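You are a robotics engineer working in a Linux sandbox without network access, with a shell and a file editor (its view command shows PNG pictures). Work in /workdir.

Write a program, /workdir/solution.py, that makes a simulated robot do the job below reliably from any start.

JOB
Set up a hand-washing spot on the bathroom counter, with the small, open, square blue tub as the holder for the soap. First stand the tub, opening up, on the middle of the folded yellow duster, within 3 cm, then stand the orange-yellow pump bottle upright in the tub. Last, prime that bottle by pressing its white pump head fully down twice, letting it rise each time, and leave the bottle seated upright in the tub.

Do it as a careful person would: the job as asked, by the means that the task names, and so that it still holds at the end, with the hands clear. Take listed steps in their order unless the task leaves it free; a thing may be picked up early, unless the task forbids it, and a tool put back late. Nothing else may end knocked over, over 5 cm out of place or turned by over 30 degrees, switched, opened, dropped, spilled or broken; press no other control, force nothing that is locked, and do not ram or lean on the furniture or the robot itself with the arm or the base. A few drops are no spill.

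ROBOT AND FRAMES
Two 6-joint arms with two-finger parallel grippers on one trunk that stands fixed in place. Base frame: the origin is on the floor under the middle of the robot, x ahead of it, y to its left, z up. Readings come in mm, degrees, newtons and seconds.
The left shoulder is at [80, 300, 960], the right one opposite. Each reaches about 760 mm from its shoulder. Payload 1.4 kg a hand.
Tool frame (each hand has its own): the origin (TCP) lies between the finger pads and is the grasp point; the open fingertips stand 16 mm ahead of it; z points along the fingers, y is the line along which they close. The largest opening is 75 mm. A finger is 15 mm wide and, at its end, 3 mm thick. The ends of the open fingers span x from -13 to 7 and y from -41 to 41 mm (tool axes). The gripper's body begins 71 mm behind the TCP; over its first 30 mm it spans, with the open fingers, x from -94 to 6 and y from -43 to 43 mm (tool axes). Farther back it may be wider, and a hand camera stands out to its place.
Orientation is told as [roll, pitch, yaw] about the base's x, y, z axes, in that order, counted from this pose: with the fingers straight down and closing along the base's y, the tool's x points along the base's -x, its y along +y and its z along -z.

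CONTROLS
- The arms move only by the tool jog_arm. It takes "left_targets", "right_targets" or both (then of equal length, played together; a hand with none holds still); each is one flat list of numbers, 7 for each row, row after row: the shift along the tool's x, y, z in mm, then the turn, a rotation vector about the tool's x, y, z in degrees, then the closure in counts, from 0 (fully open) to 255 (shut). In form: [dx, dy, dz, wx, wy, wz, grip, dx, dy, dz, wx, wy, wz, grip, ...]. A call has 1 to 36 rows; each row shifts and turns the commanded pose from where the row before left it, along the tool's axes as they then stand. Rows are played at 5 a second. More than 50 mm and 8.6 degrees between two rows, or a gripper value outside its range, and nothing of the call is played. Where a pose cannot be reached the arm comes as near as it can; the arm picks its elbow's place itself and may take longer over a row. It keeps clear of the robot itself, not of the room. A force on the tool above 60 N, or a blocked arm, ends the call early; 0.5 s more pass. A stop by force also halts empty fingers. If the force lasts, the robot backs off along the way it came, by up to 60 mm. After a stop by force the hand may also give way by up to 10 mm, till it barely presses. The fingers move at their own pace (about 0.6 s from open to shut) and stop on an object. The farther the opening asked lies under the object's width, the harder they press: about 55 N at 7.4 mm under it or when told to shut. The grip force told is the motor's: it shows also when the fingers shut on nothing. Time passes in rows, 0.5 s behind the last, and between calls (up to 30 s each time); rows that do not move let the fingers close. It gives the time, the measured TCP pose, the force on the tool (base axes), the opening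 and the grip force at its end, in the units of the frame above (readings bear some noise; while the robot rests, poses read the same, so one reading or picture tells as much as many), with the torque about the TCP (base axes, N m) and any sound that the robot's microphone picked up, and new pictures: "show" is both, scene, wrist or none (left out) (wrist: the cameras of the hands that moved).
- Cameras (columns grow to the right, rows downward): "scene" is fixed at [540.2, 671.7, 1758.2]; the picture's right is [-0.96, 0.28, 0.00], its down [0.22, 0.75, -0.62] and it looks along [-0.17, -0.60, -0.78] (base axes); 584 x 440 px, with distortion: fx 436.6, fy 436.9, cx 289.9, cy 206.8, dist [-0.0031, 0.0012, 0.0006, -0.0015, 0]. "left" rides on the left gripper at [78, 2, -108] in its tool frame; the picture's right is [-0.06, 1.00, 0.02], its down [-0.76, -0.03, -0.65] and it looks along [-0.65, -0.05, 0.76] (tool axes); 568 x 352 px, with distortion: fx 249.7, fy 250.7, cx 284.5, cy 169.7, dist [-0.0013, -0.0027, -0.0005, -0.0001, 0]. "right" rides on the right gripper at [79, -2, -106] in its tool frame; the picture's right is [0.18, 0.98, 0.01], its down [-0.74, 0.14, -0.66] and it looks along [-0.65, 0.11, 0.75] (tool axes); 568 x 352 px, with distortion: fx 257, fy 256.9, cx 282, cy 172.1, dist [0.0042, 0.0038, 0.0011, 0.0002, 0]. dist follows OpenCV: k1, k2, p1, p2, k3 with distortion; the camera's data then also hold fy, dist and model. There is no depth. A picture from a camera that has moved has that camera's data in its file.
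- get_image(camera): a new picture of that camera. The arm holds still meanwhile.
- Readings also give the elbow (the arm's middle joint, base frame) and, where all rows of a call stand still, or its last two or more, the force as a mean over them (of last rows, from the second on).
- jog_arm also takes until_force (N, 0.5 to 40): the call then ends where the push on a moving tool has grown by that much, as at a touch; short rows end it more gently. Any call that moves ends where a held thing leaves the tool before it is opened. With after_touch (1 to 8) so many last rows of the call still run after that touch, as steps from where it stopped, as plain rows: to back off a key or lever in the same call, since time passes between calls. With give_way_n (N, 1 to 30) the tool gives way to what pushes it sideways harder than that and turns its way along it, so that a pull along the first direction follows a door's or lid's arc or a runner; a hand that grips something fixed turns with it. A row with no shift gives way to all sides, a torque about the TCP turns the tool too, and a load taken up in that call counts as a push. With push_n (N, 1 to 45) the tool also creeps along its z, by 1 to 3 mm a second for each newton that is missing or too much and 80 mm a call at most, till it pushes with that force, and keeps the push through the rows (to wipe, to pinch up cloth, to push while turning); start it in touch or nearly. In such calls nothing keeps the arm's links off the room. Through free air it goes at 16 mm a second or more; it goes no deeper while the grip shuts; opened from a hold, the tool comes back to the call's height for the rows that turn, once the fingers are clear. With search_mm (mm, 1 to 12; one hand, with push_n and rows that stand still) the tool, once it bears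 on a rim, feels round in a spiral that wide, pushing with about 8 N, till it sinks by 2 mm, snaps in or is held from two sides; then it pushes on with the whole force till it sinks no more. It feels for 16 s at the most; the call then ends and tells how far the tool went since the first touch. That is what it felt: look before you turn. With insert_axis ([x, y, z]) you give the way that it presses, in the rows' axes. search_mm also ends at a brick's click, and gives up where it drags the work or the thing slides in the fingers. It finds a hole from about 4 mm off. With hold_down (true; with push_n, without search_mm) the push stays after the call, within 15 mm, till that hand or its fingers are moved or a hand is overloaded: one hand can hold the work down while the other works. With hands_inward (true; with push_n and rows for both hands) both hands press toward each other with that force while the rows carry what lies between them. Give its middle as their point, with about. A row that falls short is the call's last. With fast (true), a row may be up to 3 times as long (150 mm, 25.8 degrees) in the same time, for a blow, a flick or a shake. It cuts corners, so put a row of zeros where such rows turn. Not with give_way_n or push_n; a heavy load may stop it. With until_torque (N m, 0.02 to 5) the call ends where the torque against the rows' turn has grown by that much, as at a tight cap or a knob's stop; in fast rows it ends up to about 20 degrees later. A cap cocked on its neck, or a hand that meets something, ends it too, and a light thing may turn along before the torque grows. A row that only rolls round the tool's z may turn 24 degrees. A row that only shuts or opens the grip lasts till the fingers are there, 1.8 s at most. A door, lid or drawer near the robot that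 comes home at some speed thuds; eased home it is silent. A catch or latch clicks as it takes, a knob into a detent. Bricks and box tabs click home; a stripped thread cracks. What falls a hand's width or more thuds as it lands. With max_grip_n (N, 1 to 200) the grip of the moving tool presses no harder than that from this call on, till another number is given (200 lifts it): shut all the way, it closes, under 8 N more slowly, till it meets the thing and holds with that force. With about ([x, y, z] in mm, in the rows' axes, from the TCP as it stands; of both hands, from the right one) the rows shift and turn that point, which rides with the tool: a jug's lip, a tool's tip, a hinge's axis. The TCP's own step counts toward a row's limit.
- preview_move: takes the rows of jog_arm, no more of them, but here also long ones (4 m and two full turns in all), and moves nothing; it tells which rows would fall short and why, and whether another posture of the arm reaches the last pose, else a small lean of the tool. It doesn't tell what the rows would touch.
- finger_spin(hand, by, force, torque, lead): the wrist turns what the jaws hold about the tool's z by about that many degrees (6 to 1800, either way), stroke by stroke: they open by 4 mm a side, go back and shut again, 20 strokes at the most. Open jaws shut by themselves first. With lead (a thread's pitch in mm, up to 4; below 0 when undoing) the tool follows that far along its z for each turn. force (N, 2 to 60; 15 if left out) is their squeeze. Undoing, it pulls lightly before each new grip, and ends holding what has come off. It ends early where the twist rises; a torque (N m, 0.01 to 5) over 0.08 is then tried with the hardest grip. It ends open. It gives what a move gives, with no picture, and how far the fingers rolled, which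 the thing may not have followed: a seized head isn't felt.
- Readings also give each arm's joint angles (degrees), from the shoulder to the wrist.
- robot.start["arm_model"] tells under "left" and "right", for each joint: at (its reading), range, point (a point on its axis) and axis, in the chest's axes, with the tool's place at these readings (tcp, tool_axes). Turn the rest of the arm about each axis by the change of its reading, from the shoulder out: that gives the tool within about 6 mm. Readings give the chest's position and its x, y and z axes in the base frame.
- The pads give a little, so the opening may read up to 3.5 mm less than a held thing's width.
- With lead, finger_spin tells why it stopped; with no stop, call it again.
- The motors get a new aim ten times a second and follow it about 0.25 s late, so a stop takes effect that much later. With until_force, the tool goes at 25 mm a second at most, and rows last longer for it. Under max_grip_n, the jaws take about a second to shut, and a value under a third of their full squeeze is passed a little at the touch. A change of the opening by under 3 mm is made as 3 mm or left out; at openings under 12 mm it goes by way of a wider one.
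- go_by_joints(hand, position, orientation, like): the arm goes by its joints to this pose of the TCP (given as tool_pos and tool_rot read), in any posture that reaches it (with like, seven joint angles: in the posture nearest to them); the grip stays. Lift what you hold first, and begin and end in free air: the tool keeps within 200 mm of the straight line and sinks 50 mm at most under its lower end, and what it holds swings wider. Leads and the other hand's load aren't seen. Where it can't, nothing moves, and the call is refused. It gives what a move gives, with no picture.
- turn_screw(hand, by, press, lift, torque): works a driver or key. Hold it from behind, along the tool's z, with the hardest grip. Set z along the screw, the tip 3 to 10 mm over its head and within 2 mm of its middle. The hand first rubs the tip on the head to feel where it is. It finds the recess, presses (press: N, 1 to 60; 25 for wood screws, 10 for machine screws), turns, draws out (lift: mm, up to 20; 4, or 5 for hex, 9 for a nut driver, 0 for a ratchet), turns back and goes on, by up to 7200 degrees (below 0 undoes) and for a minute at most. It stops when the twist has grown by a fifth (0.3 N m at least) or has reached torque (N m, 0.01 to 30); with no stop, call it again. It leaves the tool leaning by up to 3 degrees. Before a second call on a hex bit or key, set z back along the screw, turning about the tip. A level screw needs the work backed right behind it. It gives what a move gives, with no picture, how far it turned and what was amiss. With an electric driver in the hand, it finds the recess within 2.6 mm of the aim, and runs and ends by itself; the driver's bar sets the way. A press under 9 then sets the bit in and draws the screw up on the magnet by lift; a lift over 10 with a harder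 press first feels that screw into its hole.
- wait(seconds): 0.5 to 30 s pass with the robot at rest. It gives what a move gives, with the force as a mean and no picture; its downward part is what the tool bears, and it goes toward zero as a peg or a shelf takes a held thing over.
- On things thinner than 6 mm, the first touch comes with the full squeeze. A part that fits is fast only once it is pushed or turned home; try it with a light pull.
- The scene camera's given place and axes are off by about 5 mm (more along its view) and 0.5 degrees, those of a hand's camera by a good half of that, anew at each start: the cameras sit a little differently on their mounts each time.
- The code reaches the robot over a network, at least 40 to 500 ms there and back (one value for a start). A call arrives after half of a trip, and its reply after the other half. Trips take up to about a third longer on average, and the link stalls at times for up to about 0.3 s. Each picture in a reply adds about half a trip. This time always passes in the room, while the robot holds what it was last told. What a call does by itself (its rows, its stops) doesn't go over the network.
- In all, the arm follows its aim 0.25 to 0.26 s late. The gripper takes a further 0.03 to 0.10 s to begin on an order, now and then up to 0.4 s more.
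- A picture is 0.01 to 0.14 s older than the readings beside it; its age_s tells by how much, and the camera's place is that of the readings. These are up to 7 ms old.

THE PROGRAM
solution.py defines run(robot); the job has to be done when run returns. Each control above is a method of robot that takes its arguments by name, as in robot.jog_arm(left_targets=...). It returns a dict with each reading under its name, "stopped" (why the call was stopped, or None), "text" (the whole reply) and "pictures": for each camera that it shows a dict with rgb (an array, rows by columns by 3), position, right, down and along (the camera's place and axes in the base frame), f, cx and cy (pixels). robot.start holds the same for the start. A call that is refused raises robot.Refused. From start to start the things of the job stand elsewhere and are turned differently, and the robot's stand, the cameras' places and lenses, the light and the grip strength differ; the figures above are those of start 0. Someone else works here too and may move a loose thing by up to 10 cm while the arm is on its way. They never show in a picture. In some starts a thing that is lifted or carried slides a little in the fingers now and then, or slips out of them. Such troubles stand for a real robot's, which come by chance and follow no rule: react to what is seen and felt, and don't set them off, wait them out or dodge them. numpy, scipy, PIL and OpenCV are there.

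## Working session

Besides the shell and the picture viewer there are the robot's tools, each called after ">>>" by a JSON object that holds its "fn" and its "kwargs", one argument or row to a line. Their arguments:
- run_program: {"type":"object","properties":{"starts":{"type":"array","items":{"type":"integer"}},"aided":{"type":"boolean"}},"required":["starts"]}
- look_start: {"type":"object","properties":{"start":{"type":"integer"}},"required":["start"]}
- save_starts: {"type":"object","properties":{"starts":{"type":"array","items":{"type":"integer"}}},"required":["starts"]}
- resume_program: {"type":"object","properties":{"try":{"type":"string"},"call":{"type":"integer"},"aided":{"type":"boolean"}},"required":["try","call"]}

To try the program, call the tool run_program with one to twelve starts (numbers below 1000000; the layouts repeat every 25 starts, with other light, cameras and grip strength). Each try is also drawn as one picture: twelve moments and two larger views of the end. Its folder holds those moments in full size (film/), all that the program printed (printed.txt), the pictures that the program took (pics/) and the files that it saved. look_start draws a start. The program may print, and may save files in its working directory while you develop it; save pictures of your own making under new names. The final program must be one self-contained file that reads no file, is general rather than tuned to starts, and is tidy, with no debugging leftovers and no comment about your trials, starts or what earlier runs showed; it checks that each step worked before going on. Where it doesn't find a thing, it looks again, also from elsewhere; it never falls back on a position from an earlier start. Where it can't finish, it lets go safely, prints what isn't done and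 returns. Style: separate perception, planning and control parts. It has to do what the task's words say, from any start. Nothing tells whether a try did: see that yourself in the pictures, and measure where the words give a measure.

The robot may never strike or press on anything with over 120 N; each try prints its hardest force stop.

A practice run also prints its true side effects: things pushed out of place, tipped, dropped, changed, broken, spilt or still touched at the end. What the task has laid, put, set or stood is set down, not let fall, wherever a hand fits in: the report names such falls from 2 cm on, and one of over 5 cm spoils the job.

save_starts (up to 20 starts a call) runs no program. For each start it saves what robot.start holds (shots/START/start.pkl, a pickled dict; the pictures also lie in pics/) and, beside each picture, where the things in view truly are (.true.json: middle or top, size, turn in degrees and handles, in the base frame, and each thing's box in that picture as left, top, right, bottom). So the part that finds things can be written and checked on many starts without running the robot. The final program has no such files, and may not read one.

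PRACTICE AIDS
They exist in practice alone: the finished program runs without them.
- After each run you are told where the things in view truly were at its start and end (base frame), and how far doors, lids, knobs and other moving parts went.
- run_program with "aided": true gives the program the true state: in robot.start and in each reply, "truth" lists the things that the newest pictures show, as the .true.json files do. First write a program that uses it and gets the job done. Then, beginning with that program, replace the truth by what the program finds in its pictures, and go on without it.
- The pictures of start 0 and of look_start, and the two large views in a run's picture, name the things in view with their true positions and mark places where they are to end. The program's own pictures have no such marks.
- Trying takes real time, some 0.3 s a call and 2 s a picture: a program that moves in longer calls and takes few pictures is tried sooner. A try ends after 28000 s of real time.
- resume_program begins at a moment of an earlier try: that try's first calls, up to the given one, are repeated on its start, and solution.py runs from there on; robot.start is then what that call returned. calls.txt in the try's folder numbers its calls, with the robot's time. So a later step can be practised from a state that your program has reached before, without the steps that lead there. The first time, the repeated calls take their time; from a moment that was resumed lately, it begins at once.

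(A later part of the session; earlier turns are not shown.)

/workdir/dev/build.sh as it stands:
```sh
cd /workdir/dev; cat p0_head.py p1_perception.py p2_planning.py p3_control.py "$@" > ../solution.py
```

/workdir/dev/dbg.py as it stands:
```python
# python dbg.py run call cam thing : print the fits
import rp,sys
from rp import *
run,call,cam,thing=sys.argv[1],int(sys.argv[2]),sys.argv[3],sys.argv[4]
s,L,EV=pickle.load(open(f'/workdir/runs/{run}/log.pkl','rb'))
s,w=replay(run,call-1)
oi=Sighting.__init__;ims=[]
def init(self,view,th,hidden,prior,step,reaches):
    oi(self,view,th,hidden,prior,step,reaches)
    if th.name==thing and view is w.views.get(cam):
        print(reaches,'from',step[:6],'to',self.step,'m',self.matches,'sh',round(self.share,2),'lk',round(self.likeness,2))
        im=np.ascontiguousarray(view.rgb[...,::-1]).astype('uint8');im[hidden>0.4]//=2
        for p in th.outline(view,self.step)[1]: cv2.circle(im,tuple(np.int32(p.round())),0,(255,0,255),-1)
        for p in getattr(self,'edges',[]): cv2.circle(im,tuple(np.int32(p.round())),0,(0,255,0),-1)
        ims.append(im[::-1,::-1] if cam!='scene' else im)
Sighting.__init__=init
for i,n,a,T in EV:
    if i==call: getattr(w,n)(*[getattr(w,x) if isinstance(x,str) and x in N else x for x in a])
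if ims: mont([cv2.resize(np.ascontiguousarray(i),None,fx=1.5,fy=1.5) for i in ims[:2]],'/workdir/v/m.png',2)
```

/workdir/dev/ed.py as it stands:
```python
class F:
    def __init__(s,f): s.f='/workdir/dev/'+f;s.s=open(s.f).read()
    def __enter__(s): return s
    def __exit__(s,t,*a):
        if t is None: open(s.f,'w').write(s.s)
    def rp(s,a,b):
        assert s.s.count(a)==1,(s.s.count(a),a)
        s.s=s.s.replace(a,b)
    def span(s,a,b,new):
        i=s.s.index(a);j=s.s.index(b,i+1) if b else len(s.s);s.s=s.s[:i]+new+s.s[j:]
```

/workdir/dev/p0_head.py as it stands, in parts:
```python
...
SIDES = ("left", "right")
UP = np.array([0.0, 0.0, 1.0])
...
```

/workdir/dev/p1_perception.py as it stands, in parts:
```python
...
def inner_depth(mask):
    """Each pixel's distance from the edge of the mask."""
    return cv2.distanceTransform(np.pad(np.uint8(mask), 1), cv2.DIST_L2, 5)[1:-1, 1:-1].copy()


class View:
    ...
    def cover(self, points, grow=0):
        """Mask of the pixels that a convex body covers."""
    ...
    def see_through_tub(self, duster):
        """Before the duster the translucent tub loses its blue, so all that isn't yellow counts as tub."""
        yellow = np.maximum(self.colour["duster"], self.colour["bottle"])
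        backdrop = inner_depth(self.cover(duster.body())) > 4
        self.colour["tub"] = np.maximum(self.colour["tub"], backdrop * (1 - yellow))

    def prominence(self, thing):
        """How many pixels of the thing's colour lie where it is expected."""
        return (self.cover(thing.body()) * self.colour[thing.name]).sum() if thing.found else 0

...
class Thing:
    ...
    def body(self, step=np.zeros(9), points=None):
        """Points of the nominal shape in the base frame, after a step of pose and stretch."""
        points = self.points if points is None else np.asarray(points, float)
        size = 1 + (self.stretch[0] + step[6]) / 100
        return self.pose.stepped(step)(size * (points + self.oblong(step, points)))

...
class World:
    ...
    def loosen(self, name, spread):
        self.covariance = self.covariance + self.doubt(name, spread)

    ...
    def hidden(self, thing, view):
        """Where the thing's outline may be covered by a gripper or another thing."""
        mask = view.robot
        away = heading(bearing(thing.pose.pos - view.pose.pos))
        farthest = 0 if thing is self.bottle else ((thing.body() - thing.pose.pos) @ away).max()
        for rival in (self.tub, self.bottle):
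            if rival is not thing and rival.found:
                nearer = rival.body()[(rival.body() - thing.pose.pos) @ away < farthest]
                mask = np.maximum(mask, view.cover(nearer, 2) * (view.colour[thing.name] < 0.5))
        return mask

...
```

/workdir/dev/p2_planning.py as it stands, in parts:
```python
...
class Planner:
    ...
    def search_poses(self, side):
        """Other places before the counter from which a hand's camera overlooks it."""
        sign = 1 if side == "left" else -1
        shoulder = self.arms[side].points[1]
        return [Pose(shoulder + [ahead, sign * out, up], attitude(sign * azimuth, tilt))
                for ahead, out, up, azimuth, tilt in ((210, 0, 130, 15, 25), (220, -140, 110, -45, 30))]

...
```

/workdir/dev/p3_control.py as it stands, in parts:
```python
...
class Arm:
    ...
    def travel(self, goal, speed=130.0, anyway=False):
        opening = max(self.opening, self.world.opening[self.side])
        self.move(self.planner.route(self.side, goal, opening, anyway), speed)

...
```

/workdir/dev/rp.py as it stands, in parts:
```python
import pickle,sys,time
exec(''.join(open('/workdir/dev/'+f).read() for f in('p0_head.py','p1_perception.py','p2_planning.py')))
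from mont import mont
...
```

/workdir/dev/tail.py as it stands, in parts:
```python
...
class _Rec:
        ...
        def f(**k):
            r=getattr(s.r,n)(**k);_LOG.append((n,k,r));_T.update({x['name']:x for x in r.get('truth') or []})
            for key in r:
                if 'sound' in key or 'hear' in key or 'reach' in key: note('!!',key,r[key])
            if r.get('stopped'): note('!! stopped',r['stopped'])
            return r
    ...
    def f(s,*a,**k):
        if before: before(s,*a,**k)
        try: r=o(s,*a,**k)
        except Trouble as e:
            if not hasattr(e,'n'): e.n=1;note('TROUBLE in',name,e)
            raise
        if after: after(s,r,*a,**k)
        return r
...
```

View /workdir/v/m.png

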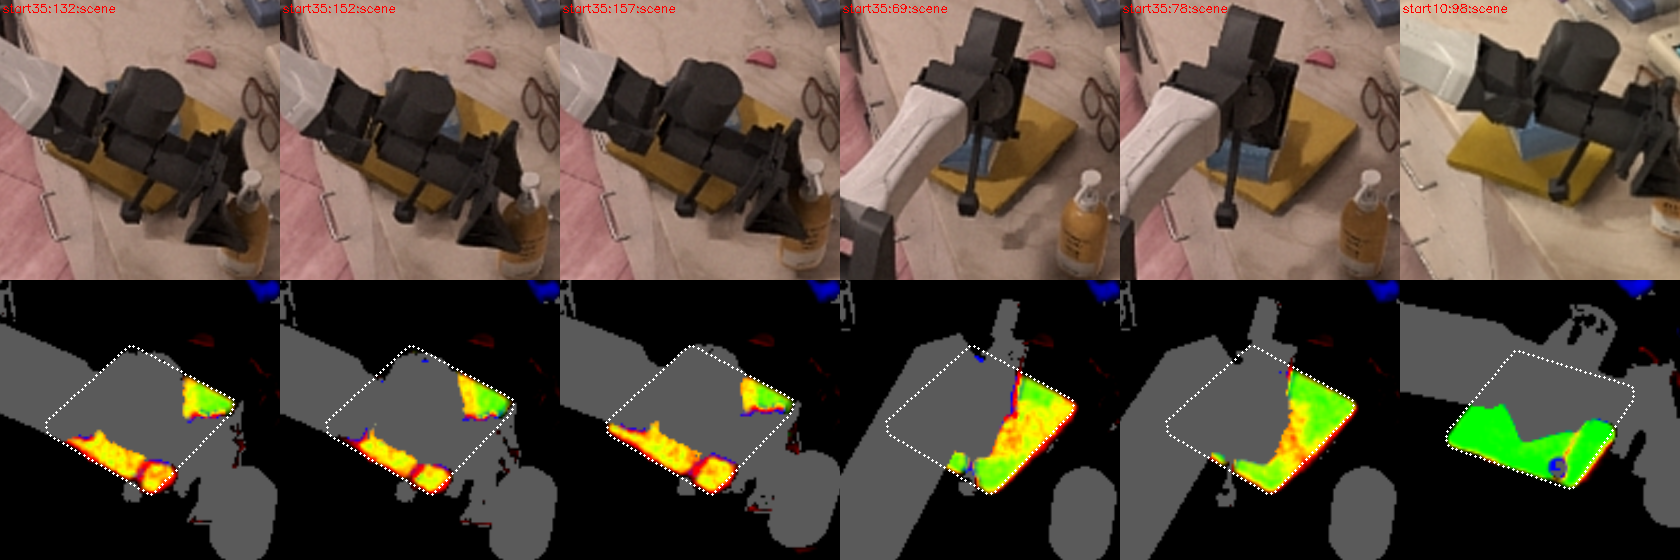

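```bash
cd /workdir/dev && sed -i "s/round(self.likeness,2)/round(th.likeness(view,self.step),2)/" dbg.py && python - <<'E'
from ed import F
with F('p1_perception.py') as f:
    f.span('''        """Before the duster the translucent tub''','''
    def prominence''','''        """Before the duster the translucent tub turns dull, so there it reaches as far as the yellow."""
        blue, yellow = self.colour["tub"], np.maximum(self.colour["duster"], self.colour["bottle"])
        backdrop = inner_depth(self.cover(duster.body())) > 4
        backdrop &= inner_depth(blue < 0.5) < inner_depth(self.robot < 0.4)
        self.colour["tub"] = np.maximum(blue, backdrop * (1 - yellow))
''')
    f.rp("covered by a gripper or another thing","covered by the robot or another thing")
E
OMP_NUM_THREADS=1 python t24.py 016 012 013;  python dbg.py 016_start35 171 left bottle; python dbg.py 016_start35 157 left bottle
```

```text
016_start10 worst 9 t-d 3.0/8.0 b-t 2.2/3.0 blean 0.2/0.5 tlean 1.7/2.2 unseen 3 size [-1.4  5.7  0. ]
016_start28 worst 10 t-d 0.9/2.3 b-t 1.0/1.5 blean 0.4/0.9 tlean 1.4/1.9 unseen 1 size [-0.4 -4.8 -0. ]
016_start29 worst 13 t-d 3.5/6.8 b-t 1.3/1.6 blean 0.4/0.6 tlean 1.3/1.6 unseen 0 size [-2.2 -6.   0. ]
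016_start30 worst 11 t-d 3.5/8.9 b-t 3.3/5.4 blean 0.4/0.7 tlean 1.3/1.6 unseen 0 size [-1.9 -6.5 -0. ]
016_start31 worst 12 t-d 1.6/3.1 b-t 4.6/6.0 blean 0.7/1.3 tlean 2.9/3.3 unseen 0 size [-3.2  6.5  0. ]
016_start35 worst 17 t-d 2.7/8.1 b-t 4.8/7.4 blean 1.5/4.0 tlean 1.0/1.5 unseen 3 size [-3.3  5.7  0.1]
016_start36 worst 10 t-d 3.3/5.3 b-t 0.9/1.3 blean 0.6/0.7 tlean 0.8/0.9 unseen 0 size [-1.5 -6.2 -0. ]
016_start61 worst 14 t-d 1.9/6.8 b-t 1.3/3.1 blean 0.9/1.1 tlean 1.1/1.4 unseen 1 size [-3.2 -5.5  0. ]
012_start0 worst 15 t-d 2.2/3.8 b-t 1.2/2.0 blean 0.3/0.6 tlean 1.7/1.9 unseen 0 size [-0.9 -5.  -0.1]
012_start4 worst 18 t-d 6.2/11.4 b-t 1.9/3.4 blean 0.3/0.3 tlean 1.5/1.7 unseen 2 size [-3.3 -6.4  0. ]
012_start7 worst 9 t-d 3.0/5.2 b-t 1.9/3.8 blean 0.7/1.2 tlean 1.0/1.4 unseen 0 size [-3.1  6.2 -0. ]
012_start8 worst 13 t-d 4.0/7.4 b-t 1.0/2.2 blean 0.5/0.5 tlean 0.5/0.8 unseen 0 size [-0.8 -5.5  0. ]
013_start10 worst 7 t-d 0.0/0.0 b-t 0.0/0.0 blean 0.0/0.0 tlean 0.0/0.0 unseen 0 size [-2.  6. -0.]
013_start11 worst 10 t-d 3.1/4.8 b-t 1.2/2.4 blean 0.3/0.7 tlean 0.3/0.6 unseen 0 size [-2.3 -6.5  0. ]
013_start12 worst 11 t-d 2.3/3.7 b-t 1.0/2.3 blean 0.5/0.8 tlean 0.5/1.0 unseen 0 size [-1.1 -5.5  0.1]
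013_start13 worst 15 t-d 0.9/3.0 b-t 1.2/2.0 blean 0.7/1.2 tlean 1.6/1.7 unseen 0 size [-0.8 -5.8  0. ]
013_start14 worst 7 t-d 2.2/2.8 b-t 1.0/2.2 blean 0.2/0.4 tlean 0.6/0.8 unseen 0 size [-0.8 -5.2  0. ]
013_start26 worst 14 t-d 1.6/2.8 b-t 1.6/2.6 blean 0.7/1.3 tlean 2.9/3.0 unseen 2 size [-2.2  6.7  0. ]
013_start27 worst 16 t-d 3.3/7.9 b-t 2.9/4.2 blean 0.9/1.2 tlean 2.2/2.5 unseen 0 size [-2.3  7.1  0.1]
013_start9 worst 16 t-d 2.8/7.1 b-t 1.0/2.1 blean 0.5/0.8 tlean 0.6/0.7 unseen 0 size [-2.7  5.9  0. ]
(30, 20, 12, 8, 5, 3, 3) from [0. 0. 0. 0. 0. 0.] to [ 0.1  0.1 -0.5 -0.2 -0.2  0.  -0.   0.4  0. ] m 44 sh 0.54 lk 0.42
(5, 3, 3) from [0. 0. 0. 0. 0. 0.] to [ 0.1  0.1 -0.4 -0.1 -0.2  0.  -0.   0.4  0. ] m 45 sh 0.55 lk 0.42
(30, 20, 12, 8, 5, 3, 3) from [-0.8 -0.2  3.3  0.1 -1.2 -0. ] to [ 0.1  0.1 -0.9 -0.1 -0.3  0.  -0.   0.2  0.1] m 37 sh 0.47 lk 0.42
(30, 20, 12, 8, 5, 3, 3) from [ -3.1  -0.6 -31.7   6.1   2.4  -0. ] to [  0.3  -0.4 -12.3  -1.2  -2.1   0.   -0.   -0.    0.1] m 45 sh 0.63 lk 0.35
(30, 20, 12, 8, 5, 3, 3) from [0. 0. 0. 0. 0. 0.] to [-3.5 -4.7  0.5 -2.9  1.8  0.  -0.   0.6  0.9] m 10 sh 0.18 lk 0.57
(5, 3, 3) from [0. 0. 0. 0. 0. 0.] to [-2.1 -2.5 -0.6 -1.7  1.   0.  -0.   0.3  0.8] m 9 sh 0.17 lk 0.63
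(30, 20, 12, 8, 5, 3, 3) from [-3.6 -1.5  9.5 -1.4 -1.8 -0. ] to [-6.3 -8.4 -2.5 -5.   7.1 -0.  -0.   2.2  0.9] m 37 sh 0.55 lk 0.52
(30, 20, 12, 8, 5, 3, 3) from [  2.    1.8 -21.5   6.7  -2.5   0. ] to [-7.  -7.8 -1.9 -4.7  7.3  0.  -0.   1.8  0.3] m 35 sh 0.49 lk 0.57
(30, 20, 12, 8, 5, 3, 3) from [  1.4  15.7 -51.7   5.9 -17.4  -0. ] to [ -7.3 -10.1  -3.2  10.8  -8.3   0.   -0.   -0.2  -0.4] m 0 sh 0.0 lk 0.54
```

View /workdir/v/m.png

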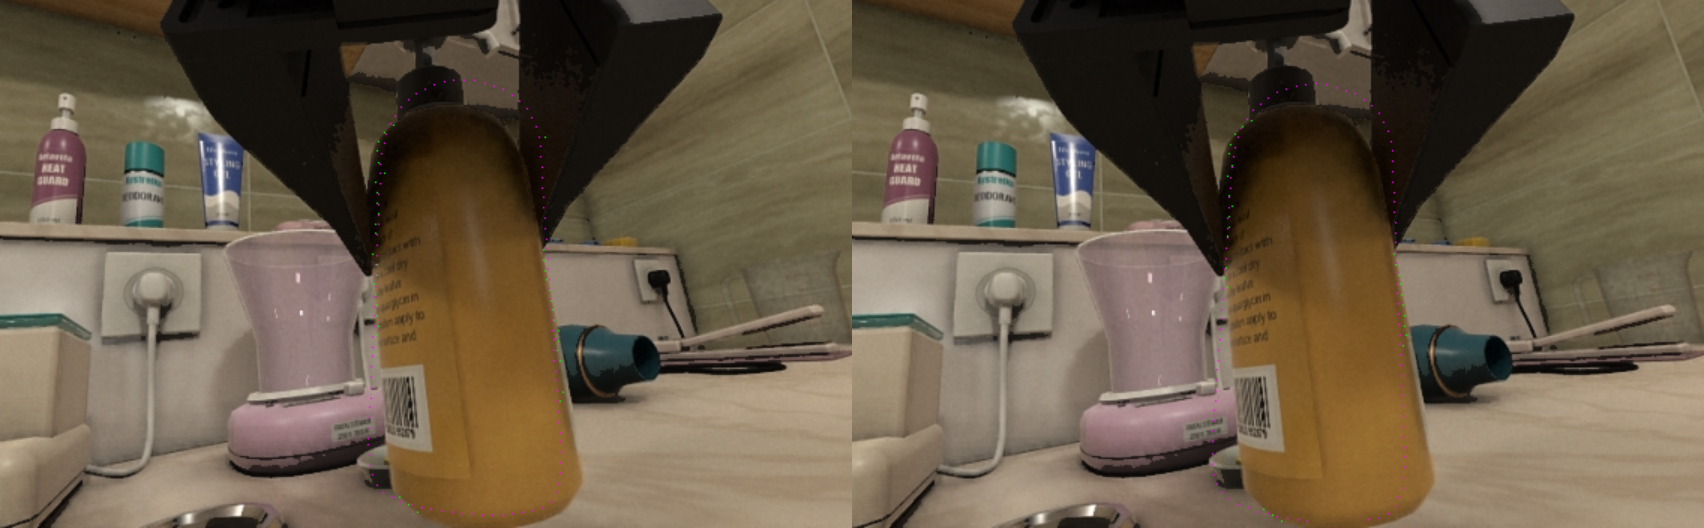

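```bash
cd /workdir/dev && python - <<'E'
from ed import F
with F('p2_planning.py') as f:
    f.rp('MOST_WIND_UP = 31.5','MOST_WIND_UP = 32.3')
with F('p3_control.py') as f:
    f.rp('DUSTER_HEIGHT * UP), 495, 11)','DUSTER_HEIGHT * UP), 485, 16)')
    f.rp('TUB_FLOOR * UP), 0, 4)','TUB_FLOOR * UP), 0, 5)')
    f.rp('27 if bottle else 21','27 if bottle else 23')
    f.rp('''        for side in SIDES:
            for pose in self.planner.search_poses(side):
                if missing:
                    self.arms[side].travel(pose, 170, anyway=True)
''','''        for thing in missing:
            self.world.loosen(thing.name, (100, 100))
        for side in SIDES:
            for pose in self.planner.search_poses(side):
                if missing:
                    self.arms[side].travel(pose, 170, anyway=True)
''')
E
sh build.sh tail.py
```

```text
(no output)
```

>>> {"fn": "run_program", "kwargs": {
  "starts": [61,32,33,34,37,38,39,50,51,52],
  "aided": true
}}

```text
start 61: the program ran to its end; ended at 247 s after 269 calls; force stops 0; side effects: none; picture: runs/017_start61/film.png
truly, at the start (base frame, mm): detergent cup middle [481.0, -303.0, 905.0], turned -8.0 degrees; folded duster middle [573.0, 282.0, 888.0]; hand wash pump bottle middle [602.0, 25.0, 946.0], turned -131.0 degrees; washer cup top [481.0, -303.0, 882.0], turned -8.0 degrees; hand wash pump bottle pump middle [598.0, 29.0, 1042.0], slid to -0.0 (shut 0.0, open 12.0); spectacles middle [706.0, 207.0, 899.0], turned -97.0 degrees; dental retainer middle [748.0, 357.0, 882.0], turned 0.0 degrees; rinsing cup middle [671.0, -173.0, 915.0], turned 47.0 degrees; tablet middle [643.0, -99.0, 884.0], turned -62.0 degrees; silver bangle middle [704.0, 61.0, 882.0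], turned -7.0 degrees; ultrasonic cleaner start button middle [757.0, 156.0, 925.0], slid to -0.0 (shut 0.0, open 3.0); tablet middle [635.0, -75.0, 884.0], turned 46.0 degrees; pill dish middle [644.0, -84.0, 883.0], turned 46.0 degrees; toothbrush middle [733.0, 516.0, 885.0], turned -99.0 degrees; tablet middle [658.0, -81.0, 884.0], turned 154.0 degrees; counter top right drawer middle [569.0, -582.0, 709.0], slid to 0.0 (shut 0.0, open 391.0)
truly, at the end (base frame, mm): detergent cup middle [560.0, 283.0, 918.0], turned 88.0 degrees; folded duster middle [573.0, 282.0, 886.0]; hand wash pump bottle middle [557.0, 282.0, 962.0], turned -106.0 degrees; washer cup top [560.0, 283.0, 894.0], turned 88.0 degrees; hand wash pump bottle pump middle [552.0, 284.0, 1058.0], slid to -0.0 (shut 0.0, open 12.0)
truly, parts that move: hand wash pump bottle pump slides from 0 (shut) to 12 (open) mm: -0 at the start, -0 to 12 on the way, -0 at the end; ultrasonic cleaner start button slides from 0 (shut) to 3 (open) mm: -0 at the start, -0 to -0 on the way, -0 at the end; counter top right drawer slides from 0 (shut) to 391 (open) mm: 0 at the start, 0 to 0 on the way, 0 at the end; hair dryer switch slides from 0 (shut) to 18 (open) mm: 0 at the start, 0 to 0 on the way, 0 at the end; facial steamer switch slides from 0 (shut) to 12 (open) mm: 0 at the start, 0 to 0 on the way, 0 at the end; straightener jaw turns from 0 (shut) to 10 (open) degrees: -0 at the start, -0 to -0 on the way, -0 at the end; ultrasonic cleaner lid turns from 0 (shut) to 98 (open) degrees: -0 at the start, -0 to -0 on the way, -0 at the end; ultraviolet steriliser start button slides from 0 (shut) to 3 (open) mm: -0 at the start, -0 to -0 on the way, -0 at the end
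the pump did not go fully down x1 / Done. x1

start 32: the program ran to its end; ended at 141 s after 129 calls; force stops 0; side effects: none; picture: runs/017_start32/film.png
truly, at the start (base frame, mm): detergent cup middle [460.0, -195.0, 906.0], turned 72.0 degrees; folded duster middle [475.0, 95.0, 888.0]; hand wash pump bottle middle [539.0, -107.0, 946.0], turned 146.0 degrees; washer cup top [460.0, -195.0, 882.0], turned 72.0 degrees; hand wash pump bottle pump middle [542.0, -103.0, 1042.0], slid to -0.0 (shut 0.0, open 12.0); spectacles middle [630.0, 187.0, 899.0], turned -63.0 degrees; tablet middle [619.0, -84.0, 884.0], turned -128.0 degrees; dental retainer middle [693.0, 314.0, 883.0], turned -4.0 degrees; pill dish middle [634.0, -79.0, 884.0], turned -20.0 degrees; tablet middle [643.0, -90.0, 884.0], turned 88.0 degrees; rinsing cup middle [690.0, -188.0, 916.0], turned -33.0 degrees; tablet middle [638.0, -67.0, 884.0], turned -20.0 degrees
truly, at the end (base frame, mm): detergent cup middle [478.0, 95.0, 918.0], turned 134.0 degrees; folded duster middle [475.0, 95.0, 886.0]; hand wash pump bottle middle [476.0, 101.0, 962.0], turned 168.0 degrees; washer cup top [478.0, 95.0, 894.0], turned 134.0 degrees; hand wash pump bottle pump middle [477.0, 106.0, 1058.0], slid to -0.0 (shut 0.0, open 12.0)
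truly, parts that move: hand wash pump bottle pump slides from 0 (shut) to 12 (open) mm: -0 at the start, -0 to 12 on the way, -0 at the end; facial steamer switch slides from 0 (shut) to 12 (open) mm: 0 at the start, 0 to 0 on the way, 0 at the end; hair dryer switch slides from 0 (shut) to 18 (open) mm: 0 at the start, 0 to 0 on the way, 0 at the end; ultrasonic cleaner start button slides from 0 (shut) to 3 (open) mm: -0 at the start, -0 to -0 on the way, -0 at the end; ultrasonic cleaner lid turns from 0 (shut) to 98 (open) degrees: -0 at the start, -0 to -0 on the way, -0 at the end
Done. x1

start 33: the program ran to its end; ended at 140 s after 146 calls; force stops 0; side effects: none; picture: runs/017_start33/film.png
truly, at the start (base frame, mm): detergent cup middle [489.0, -173.0, 912.0], turned -117.0 degrees; folded duster middle [450.0, 244.0, 895.0]; hand wash pump bottle middle [527.0, 37.0, 953.0], turned -131.0 degrees; washer cup top [489.0, -173.0, 889.0], turned -117.0 degrees; hand wash pump bottle pump middle [523.0, 41.0, 1049.0], slid to -0.0 (shut 0.0, open 12.0); spectacles middle [630.0, 285.0, 906.0], turned -89.0 degrees; silver bangle middle [619.0, 149.0, 889.0], turned 0.0 degrees; rinsing cup middle [586.0, -90.0, 923.0], turned 24.0 degrees; tablet middle [595.0, 18.0, 891.0], turned -133.0 degrees; dental retainer middle [638.0, 430.0, 890.0], turned 1.0 degrees; tablet middle [616.0, 34.0, 891.0], turned -25.0 degrees; pill dish middle [610.0, 22.0, 890.0], turned -25.0 degrees; ultrasonic cleaner start button middle [688.0, 241.0, 932.0], slid to -0.0 (shut 0.0, open 3.0); tablet middle [618.0, 9.0, 891.0], turned 83.0 degrees; counter top right drawer middle [596.0, -516.0, 716.0], slid to 0.0 (shut 0.0, open 391.0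); counter left door middle [400.0, 261.0, 473.0], turned to 0.0 degrees (shut 0.0, open 105.0)
truly, at the end (base frame, mm): detergent cup middle [455.0, 249.0, 925.0], turned -99.0 degrees; folded duster middle [450.0, 245.0, 893.0]; hand wash pump bottle middle [453.0, 245.0, 969.0], turned -130.0 degrees; washer cup top [455.0, 248.0, 901.0], turned -99.0 degrees; hand wash pump bottle pump middle [448.0, 249.0, 1065.0], slid to -0.0 (shut 0.0, open 12.0); spectacles middle [630.0, 285.0, 906.0], turned -89.0 degrees; dental retainer middle [638.0, 430.0, 890.0], turned 1.0 degrees; toothbrush middle [620.0, 594.0, 891.0], turned -91.0 degrees
truly, parts that move: hand wash pump bottle pump slides from 0 (shut) to 12 (open) mm: -0 at the start, -0 to 12 on the way, -0 at the end; ultrasonic cleaner start button slides from 0 (shut) to 3 (open) mm: -0 at the start, -0 to -0 on the way, -0 at the end; counter top right drawer slides from 0 (shut) to 391 (open) mm: 0 at the start, 0 to 0 on the way, 0 at the end; counter left door turns from 0 (shut) to 105 (open) degrees: 0 at the start, 0 to 0 on the way, 0 at the end; facial steamer switch slides from 0 (shut) to 12 (open) mm: 0 at the start, 0 to 0 on the way, 0 at the end; hair dryer switch slides from 0 (shut) to 18 (open) mm: 0 at the start, 0 to 0 on the way, 0 at the end; ultrasonic cleaner lid turns from 0 (shut) to 98 (open) degrees: -0 at the start, -0 to -0 on the way, -0 at the end; ultraviolet steriliser start button slides from 0 (shut) to 3 (open) mm: -0 at the start, -0 to -0 on the way, -0 at the end
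Done. x1

start 34: the program ran to its end; ended at 231 s after 185 calls; force stops 0; side effects: none; picture: runs/017_start34/film.png
truly, at the start (base frame, mm): detergent cup middle [550.0, -159.0, 915.0], turned -120.0 degrees; folded duster middle [472.0, 324.0, 897.0]; hand wash pump bottle middle [536.0, 66.0, 955.0], turned -124.0 degrees; washer cup top [550.0, -159.0, 891.0], turned -120.0 degrees; hand wash pump bottle pump middle [531.0, 69.0, 1051.0], slid to -0.0 (shut 0.0, open 12.0); spectacles middle [648.0, 320.0, 908.0], turned -86.0 degrees; silver bangle middle [656.0, 177.0, 891.0], turned 9.0 degrees; tablet middle [608.0, 51.0, 893.0], turned -144.0 degrees; pill dish middle [623.0, 52.0, 893.0], turned -36.0 degrees; tablet middle [631.0, 62.0, 893.0], turned -36.0 degrees; tablet middle [628.0, 38.0, 893.0], turned 72.0 degrees; dental retainer middle [648.0, 466.0, 892.0], turned 4.0 degrees; ultrasonic cleaner start button middle [708.0, 279.0, 934.0], slid to -0.0 (shut 0.0, open 3.0); counter top right drawer middle [655.0, -481.0, 718.0], slid to 0.0 (shut 0.0, open 391.0); counter left door middle [420.0, 284.0, 475.0], turned to 0.0 degrees (shut 0.0, open 105.0)
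truly, at the end (base frame, mm): detergent cup middle [476.0, 322.0, 927.0], turned 3.0 degrees; folded duster middle [472.0, 324.0, 896.0]; hand wash pump bottle middle [476.0, 322.0, 971.0], turned -96.0 degrees; washer cup top [476.0, 322.0, 903.0], turned 3.0 degrees; hand wash pump bottle pump middle [470.0, 323.0, 1067.0], slid to -0.0 (shut 0.0, open 12.0); spectacles middle [648.0, 320.0, 908.0], turned -86.0 degrees; dental retainer middle [648.0, 466.0, 892.0], turned 4.0 degrees
truly, parts that move: hand wash pump bottle pump slides from 0 (shut) to 12 (open) mm: -0 at the start, -0 to 12 on the way, -0 at the end; ultrasonic cleaner start button slides from 0 (shut) to 3 (open) mm: -0 at the start, -0 to -0 on the way, -0 at the end; counter top right drawer slides from 0 (shut) to 391 (open) mm: 0 at the start, 0 to 0 on the way, 0 at the end; counter left door turns from 0 (shut) to 105 (open) degrees: 0 at the start, 0 to 0 on the way, 0 at the end; facial steamer switch slides from 0 (shut) to 12 (open) mm: 0 at the start, 0 to 0 on the way, 0 at the end; hair dryer switch slides from 0 (shut) to 18 (open) mm: 0 at the start, 0 to 0 on the way, 0 at the end; ultrasonic cleaner lid turns from 0 (shut) to 98 (open) degrees: -0 at the start, -0 to -0 on the way, -0 at the end; ultraviolet steriliser start button slides from 0 (shut) to 3 (open) mm: -0 at the start, -0 to -0 on the way, -0 at the end
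Done. x1

start 37: the program ran to its end; ended at 216 s after 213 calls; force stops 0; side effects: none; picture: runs/017_start37/film.png
truly, at the start (base frame, mm): detergent cup middle [452.0, -262.0, 906.0], turned 176.0 degrees; folded duster middle [472.0, 234.0, 888.0]; hand wash pump bottle middle [553.0, 48.0, 947.0], turned 39.0 degrees; washer cup top [452.0, -262.0, 883.0], turned 176.0 degrees; hand wash pump bottle pump middle [556.0, 44.0, 1042.0], slid to -0.0 (shut 0.0, open 12.0); spectacles middle [635.0, 293.0, 899.0], turned -89.0 degrees; dental retainer middle [678.0, 425.0, 883.0], turned -2.0 degrees; counter top right drawer middle [586.0, -518.0, 710.0], slid to 0.0 (shut 0.0, open 391.0); silver bangle middle [672.0, 134.0, 883.0], turned -2.0 degrees; ultrasonic cleaner start button middle [718.0, 233.0, 926.0], slid to -0.0 (shut 0.0, open 3.0); tablet middle [628.0, 32.0, 884.0], turned 54.0 degrees; pill dish middle [639.0, 25.0, 884.0], turned 54.0 degrees; counter left door middle [432.0, 268.0, 466.0], turned to 0.0 degrees (shut 0.0, open 105.0); tablet middle [652.0, 29.0, 884.0], turned 162.0 degrees; rinsing cup middle [701.0, -102.0, 916.0], turned -50.0 degrees; tablet middle [640.0, 9.0, 884.0], turned -54.0 degrees
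truly, at the end (base frame, mm): detergent cup middle [473.0, 232.0, 918.0], turned -99.0 degrees; folded duster middle [472.0, 235.0, 887.0]; hand wash pump bottle middle [462.0, 231.0, 963.0], turned 66.0 degrees; washer cup top [474.0, 232.0, 895.0], turned -99.0 degrees; hand wash pump bottle pump middle [466.0, 229.0, 1059.0], slid to -0.0 (shut 0.0, open 12.0); spectacles middle [635.0, 293.0, 899.0], turned -89.0 degrees
truly, parts that move: hand wash pump bottle pump slides from 0 (shut) to 12 (open) mm: -0 at the start, -0 to 12 on the way, -0 at the end; counter top right drawer slides from 0 (shut) to 391 (open) mm: 0 at the start, 0 to 0 on the way, 0 at the end; ultrasonic cleaner start button slides from 0 (shut) to 3 (open) mm: -0 at the start, -0 to -0 on the way, -0 at the end; counter left door turns from 0 (shut) to 105 (open) degrees: 0 at the start, 0 to 0 on the way, 0 at the end; straightener jaw turns from 0 (shut) to 10 (open) degrees: -0 at the start, -0 to -0 on the way, -0 at the end; hair dryer switch slides from 0 (shut) to 18 (open) mm: 0 at the start, 0 to 0 on the way, 0 at the end; facial steamer switch slides from 0 (shut) to 12 (open) mm: 0 at the start, 0 to 0 on the way, 0 at the end; ultrasonic cleaner lid turns from 0 (shut) to 98 (open) degrees: -0 at the start, -0 to -0 on the way, -0 at the end
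the tub is not where it was x1 / Done. x1

start 38: the program ran to its end; ended at 424 s after 337 calls; force stops 0; side effects: rinse cup tipped; hand wash pump bottle tipped; rinse cup was pushed out of place; picture: runs/017_start38/film.png
truly, at the start (base frame, mm): detergent cup middle [473.0, -136.0, 911.0], turned -170.0 degrees; folded duster middle [499.0, 179.0, 893.0]; hand wash pump bottle middle [491.0, 33.0, 952.0], turned -134.0 degrees; washer cup top [473.0, -136.0, 888.0], turned -170.0 degrees; hand wash pump bottle pump middle [487.0, 37.0, 1047.0], slid to -0.0 (shut 0.0, open 12.0); spectacles middle [648.0, 271.0, 904.0], turned -82.0 degrees; rinsing cup middle [595.0, -89.0, 921.0], turned 61.0 degrees; dental retainer middle [663.0, 427.0, 888.0], turned 1.0 degrees; ultrasonic cleaner start button middle [712.0, 237.0, 931.0], slid to -0.0 (shut 0.0, open 3.0); silver bangle middle [691.0, 135.0, 888.0], turned 1.0 degrees; counter top right drawer middle [620.0, -519.0, 715.0], slid to 0.0 (shut 0.0, open 391.0); counter left door middle [425.0, 258.0, 471.0], turned to 0.0 degrees (shut 0.0, open 105.0); tablet middle [629.0, 5.0, 890.0], turned -124.0 degrees; tablet middle [647.0, 24.0, 890.0], turned -16.0 degrees; pill dish middle [644.0, 12.0, 889.0], turned -16.0 degrees; toothbrush middle [642.0, 591.0, 892.0], turned -91.0 degrees
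truly, at the end (base frame, mm): detergent cup middle [498.0, 176.0, 925.0], turned 168.0 degrees; folded duster middle [500.0, 178.0, 892.0]; hand wash pump bottle middle [515.0, 152.0, 964.0], turned -104.0 degrees; washer cup top [498.0, 177.0, 901.0], turned 168.0 degrees; hand wash pump bottle pump middle [572.0, 117.0, 1032.0], slid to -0.0 (shut 0.0, open 12.0); spectacles middle [648.0, 271.0, 904.0], turned -82.0 degrees; dental retainer middle [663.0, 427.0, 888.0], turned 1.0 degrees
truly, parts that move: hand wash pump bottle pump slides from 0 (shut) to 12 (open) mm: -0 at the start, -0 to -0 on the way, -0 at the end; ultrasonic cleaner start button slides from 0 (shut) to 3 (open) mm: -0 at the start, -0 to -0 on the way, -0 at the end; counter top right drawer slides from 0 (shut) to 391 (open) mm: 0 at the start, 0 to 0 on the way, 0 at the end; counter left door turns from 0 (shut) to 105 (open) degrees: 0 at the start, 0 to 0 on the way, 0 at the end; facial steamer switch slides from 0 (shut) to 12 (open) mm: 0 at the start, 0 to 0 on the way, 0 at the end; hair dryer switch slides from 0 (shut) to 18 (open) mm: 0 at the start, 0 to 0 on the way, 0 at the end; ultrasonic cleaner lid turns from 0 (shut) to 98 (open) degrees: -0 at the start, -0 to -0 on the way, -0 at the end; ultraviolet steriliser start button slides from 0 (shut) to 3 (open) mm: -0 at the start, -0 to -0 on the way, -0 at the end
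stopped in row 8 (right hand): the held thing left the tool x1 / the bottle is not where it was x2 / the tub is not where it was x2 / the bottle is not where it was x1 / the bottle is not to be seen x1 / stopped in row 8 (left hand): the held thing left the tool x1 / the bottle is not where it was x1 / no hand can bring the bottle there x3 / Not done: stand the bottle in the tub; press the pump twice x1

start 39: the program ran to its end; ended at 193 s after 188 calls; force stops 0; side effects: none; picture: runs/017_start39/film.png
truly, at the start (base frame, mm): detergent cup middle [546.0, -213.0, 904.0], turned 168.0 degrees; folded duster middle [442.0, 311.0, 886.0]; hand wash pump bottle middle [550.0, 49.0, 944.0], turned -109.0 degrees; washer cup top [546.0, -213.0, 880.0], turned 168.0 degrees; hand wash pump bottle pump middle [545.0, 50.0, 1040.0], slid to -0.0 (shut 0.0, open 12.0); spectacles middle [631.0, 288.0, 897.0], turned -89.0 degrees; dental retainer middle [602.0, 451.0, 881.0], turned 30.0 degrees; rinsing cup middle [578.0, -37.0, 914.0], turned -36.0 degrees; silver bangle middle [649.0, 143.0, 880.0], turned 1.0 degrees; ultrasonic cleaner start button middle [689.0, 244.0, 923.0], slid to -0.0 (shut 0.0, open 3.0); counter top right drawer middle [598.0, -513.0, 707.0], slid to 0.0 (shut 0.0, open 391.0); pill dish middle [642.0, 41.0, 882.0], turned 1.0 degrees; counter left door middle [401.0, 263.0, 464.0], turned to 0.0 degrees (shut 0.0, open 105.0); toothbrush middle [618.0, 597.0, 884.0], turned -91.0 degrees; tablet middle [654.0, 33.0, 882.0], turned 109.0 degrees
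truly, at the end (base frame, mm): detergent cup middle [443.0, 311.0, 916.0], turned -88.0 degrees; folded duster middle [442.0, 311.0, 884.0]; hand wash pump bottle middle [444.0, 315.0, 960.0], turned -89.0 degrees; washer cup top [443.0, 311.0, 892.0], turned -88.0 degrees; hand wash pump bottle pump middle [439.0, 316.0, 1056.0], slid to -0.0 (shut 0.0, open 12.0); dental retainer middle [602.0, 451.0, 881.0], turned 30.0 degrees; spectacles middle [631.0, 288.0, 897.0], turned -89.0 degrees; toothbrush middle [618.0, 597.0, 884.0], turned -91.0 degrees
truly, parts that move: hand wash pump bottle pump slides from 0 (shut) to 12 (open) mm: -0 at the start, -0 to 12 on the way, -0 at the end; ultrasonic cleaner start button slides from 0 (shut) to 3 (open) mm: -0 at the start, -0 to -0 on the way, -0 at the end; counter top right drawer slides from 0 (shut) to 391 (open) mm: 0 at the start, 0 to 0 on the way, 0 at the end; counter left door turns from 0 (shut) to 105 (open) degrees: 0 at the start, 0 to 0 on the way, 0 at the end; facial steamer switch slides from 0 (shut) to 12 (open) mm: 0 at the start, 0 to 0 on the way, 0 at the end; ultrasonic cleaner lid turns from 0 (shut) to 98 (open) degrees: -0 at the start, -0 to -0 on the way, -0 at the end; ultraviolet steriliser start button slides from 0 (shut) to 3 (open) mm: -0 at the start, -0 to -0 on the way, -0 at the end
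Done. x1

start 50: the program ran to its end; ended at 182 s after 179 calls; force stops 0; side effects: none; picture: runs/017_start50/film.png
truly, at the start (base frame, mm): detergent cup middle [473.0, -276.0, 906.0], turned 122.0 degrees; folded duster middle [488.0, 288.0, 888.0]; hand wash pump bottle middle [537.0, 19.0, 946.0], turned -59.0 degrees; hand wash pump bottle pump middle [532.0, 16.0, 1042.0], slid to -0.0 (shut 0.0, open 12.0); spectacles middle [657.0, 226.0, 899.0], turned -107.0 degrees; dental retainer middle [666.0, 403.0, 883.0], turned -12.0 degrees; tablet middle [608.0, -20.0, 884.0], turned -123.0 degrees; counter top right drawer middle [579.0, -560.0, 709.0], slid to 0.0 (shut 0.0, open 391.0); tablet middle [631.0, -24.0, 884.0], turned 93.0 degrees; pill dish middle [622.0, -13.0, 884.0], turned -15.0 degrees; rinsing cup middle [706.0, -135.0, 916.0], turned -50.0 degrees; silver bangle middle [690.0, 89.0, 882.0], turned -4.0 degrees; tablet middle [625.0, -1.0, 884.0], turned -15.0 degrees; ultrasonic cleaner start button middle [739.0, 186.0, 925.0], slid to -0.0 (shut 0.0, open 3.0); counter left door middle [455.0, 232.0, 466.0], turned to 0.0 degrees (shut 0.0, open 105.0)
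truly, at the end (base frame, mm): detergent cup middle [487.0, 285.0, 918.0], turned 180.0 degrees; folded duster middle [487.0, 288.0, 886.0]; hand wash pump bottle middle [487.0, 286.0, 963.0], turned -30.0 degrees; washer cup top [487.0, 285.0, 895.0], turned 180.0 degrees; hand wash pump bottle pump middle [484.0, 282.0, 1058.0], slid to -0.0 (shut 0.0, open 12.0); dental retainer middle [666.0, 403.0, 883.0], turned -12.0 degrees; spectacles middle [657.0, 226.0, 899.0], turned -107.0 degrees
truly, parts that move: hand wash pump bottle pump slides from 0 (shut) to 12 (open) mm: -0 at the start, -0 to 12 on the way, -0 at the end; counter top right drawer slides from 0 (shut) to 391 (open) mm: 0 at the start, 0 to 0 on the way, 0 at the end; ultrasonic cleaner start button slides from 0 (shut) to 3 (open) mm: -0 at the start, -0 to -0 on the way, -0 at the end; counter left door turns from 0 (shut) to 105 (open) degrees: 0 at the start, 0 to 0 on the way, 0 at the end; straightener jaw turns from 0 (shut) to 10 (open) degrees: -0 at the start, -0 to -0 on the way, -0 at the end; facial steamer switch slides from 0 (shut) to 12 (open) mm: 0 at the start, 0 to 0 on the way, 0 at the end; hair dryer switch slides from 0 (shut) to 18 (open) mm: 0 at the start, 0 to 0 on the way, 0 at the end; counter right door turns from 0 (shut) to 105 (open) degrees: 0 at the start, 0 to 0 on the way, 0 at the end
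Done. x1

start 51: the program ran to its end; ended at 240 s after 192 calls; force stops 0; side effects: none; picture: runs/017_start51/film.png
truly, at the start (base frame, mm): detergent cup middle [584.0, -211.0, 899.0], turned -63.0 degrees; folded duster middle [479.0, 318.0, 881.0]; hand wash pump bottle middle [617.0, 157.0, 940.0], turned 111.0 degrees; hand wash pump bottle pump middle [622.0, 159.0, 1036.0], slid to -0.0 (shut 0.0, open 12.0); spectacles middle [647.0, 383.0, 893.0], turned -68.0 degrees; silver bangle middle [688.0, 225.0, 876.0], turned 12.0 degrees; counter top right drawer middle [726.0, -428.0, 703.0], slid to 0.0 (shut 0.0, open 391.0); dental retainer middle [637.0, 532.0, 876.0], turned -41.0 degrees; rinsing cup middle [715.0, -14.0, 909.0], turned -9.0 degrees; tablet middle [705.0, 140.0, 878.0], turned -17.0 degrees; pill dish middle [701.0, 128.0, 877.0], turned -17.0 degrees; ultrasonic cleaner start button middle [748.0, 333.0, 919.0], slid to -0.0 (shut 0.0, open 3.0); tablet middle [710.0, 117.0, 878.0], turned 91.0 degrees
truly, at the end (base frame, mm): detergent cup middle [485.0, 318.0, 912.0], turned 2.0 degrees; folded duster middle [480.0, 318.0, 880.0]; hand wash pump bottle middle [487.0, 322.0, 956.0], turned 107.0 degrees; washer cup top [485.0, 318.0, 888.0], turned 2.0 degrees; hand wash pump bottle pump middle [492.0, 324.0, 1052.0], slid to -0.0 (shut 0.0, open 12.0); spectacles middle [647.0, 383.0, 893.0], turned -68.0 degrees; dental retainer middle [637.0, 532.0, 876.0], turned -41.0 degrees; bath brush middle [424.0, -722.0, 1352.0], turned -174.0 degrees
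truly, parts that move: hand wash pump bottle pump slides from 0 (shut) to 12 (open) mm: -0 at the start, -0 to 12 on the way, -0 at the end; counter top right drawer slides from 0 (shut) to 391 (open) mm: 0 at the start, 0 to 0 on the way, 0 at the end; ultrasonic cleaner start button slides from 0 (shut) to 3 (open) mm: -0 at the start, -0 to -0 on the way, -0 at the end; facial steamer switch slides from 0 (shut) to 12 (open) mm: 0 at the start, 0 to 0 on the way, 0 at the end; hair dryer switch slides from 0 (shut) to 18 (open) mm: 0 at the start, 0 to 0 on the way, 0 at the end; straightener jaw turns from 0 (shut) to 10 (open) degrees: -0 at the start, -0 to -0 on the way, -0 at the end; counter right door turns from 0 (shut) to 105 (open) degrees: 0 at the start, 0 to 0 on the way, 0 at the end; ultrasonic cleaner lid turns from 0 (shut) to 98 (open) degrees: -0 at the start, -0 to -0 on the way, -0 at the end
the tub is not where it was x1 / Done. x1

start 52: the program ran to its end; ended at 172 s after 198 calls; force stops 0; side effects: none; picture: runs/017_start52/film.png
truly, at the start (base frame, mm): detergent cup middle [526.0, -292.0, 904.0], turned 84.0 degrees; folded duster middle [451.0, 252.0, 886.0]; hand wash pump bottle middle [565.0, -55.0, 945.0], turned -152.0 degrees; washer cup top [526.0, -292.0, 881.0], turned 84.0 degrees; hand wash pump bottle pump middle [562.0, -50.0, 1040.0], slid to -0.0 (shut 0.0, open 12.0); spectacles middle [644.0, 198.0, 897.0], turned -92.0 degrees; rinsing cup middle [640.0, -190.0, 914.0], turned -21.0 degrees; dental retainer middle [660.0, 343.0, 881.0], turned -2.0 degrees; silver bangle middle [598.0, 59.0, 881.0], turned 6.0 degrees; toothbrush middle [649.0, 508.0, 885.0], turned -94.0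 degrees; tablet middle [623.0, -40.0, 883.0], turned -121.0 degrees; ultrasonic cleaner start button middle [699.0, 151.0, 924.0], slid to -0.0 (shut 0.0, open 3.0); pill dish middle [637.0, -33.0, 882.0], turned -13.0 degrees; tablet middle [647.0, -43.0, 883.0], turned 95.0 degrees; hair dryer middle [713.0, -379.0, 914.0], turned -92.0 degrees; counter top right drawer middle [564.0, -599.0, 708.0], slid to 0.0 (shut 0.0, open 391.0)
truly, at the end (base frame, mm): detergent cup middle [444.0, 252.0, 916.0], turned 174.0 degrees; folded duster middle [451.0, 252.0, 885.0]; hand wash pump bottle middle [444.0, 248.0, 961.0], turned -135.0 degrees; washer cup top [444.0, 252.0, 893.0], turned 174.0 degrees; hand wash pump bottle pump middle [440.0, 251.0, 1057.0], slid to -0.0 (shut 0.0, open 12.0); dental retainer middle [660.0, 343.0, 881.0], turned -2.0 degrees; toothbrush middle [649.0, 508.0, 885.0], turned -94.0 degrees; spectacles middle [644.0, 198.0, 897.0], turned -92.0 degrees
truly, parts that move: hand wash pump bottle pump slides from 0 (shut) to 12 (open) mm: -0 at the start, -0 to 12 on the way, -0 at the end; ultrasonic cleaner start button slides from 0 (shut) to 3 (open) mm: -0 at the start, -0 to -0 on the way, -0 at the end; counter top right drawer slides from 0 (shut) to 391 (open) mm: 0 at the start, 0 to 0 on the way, 0 at the end; facial steamer switch slides from 0 (shut) to 12 (open) mm: 0 at the start, 0 to 0 on the way, 0 at the end; hair dryer switch slides from 0 (shut) to 18 (open) mm: 0 at the start, 0 to 0 on the way, 0 at the end; ultrasonic cleaner lid turns from 0 (shut) to 98 (open) degrees: -0 at the start, -0 to -0 on the way, -0 at the end; ultraviolet steriliser start button slides from 0 (shut) to 3 (open) mm: -0 at the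 start, -0 to -0 on the way, -0 at the end
Done. x1
```

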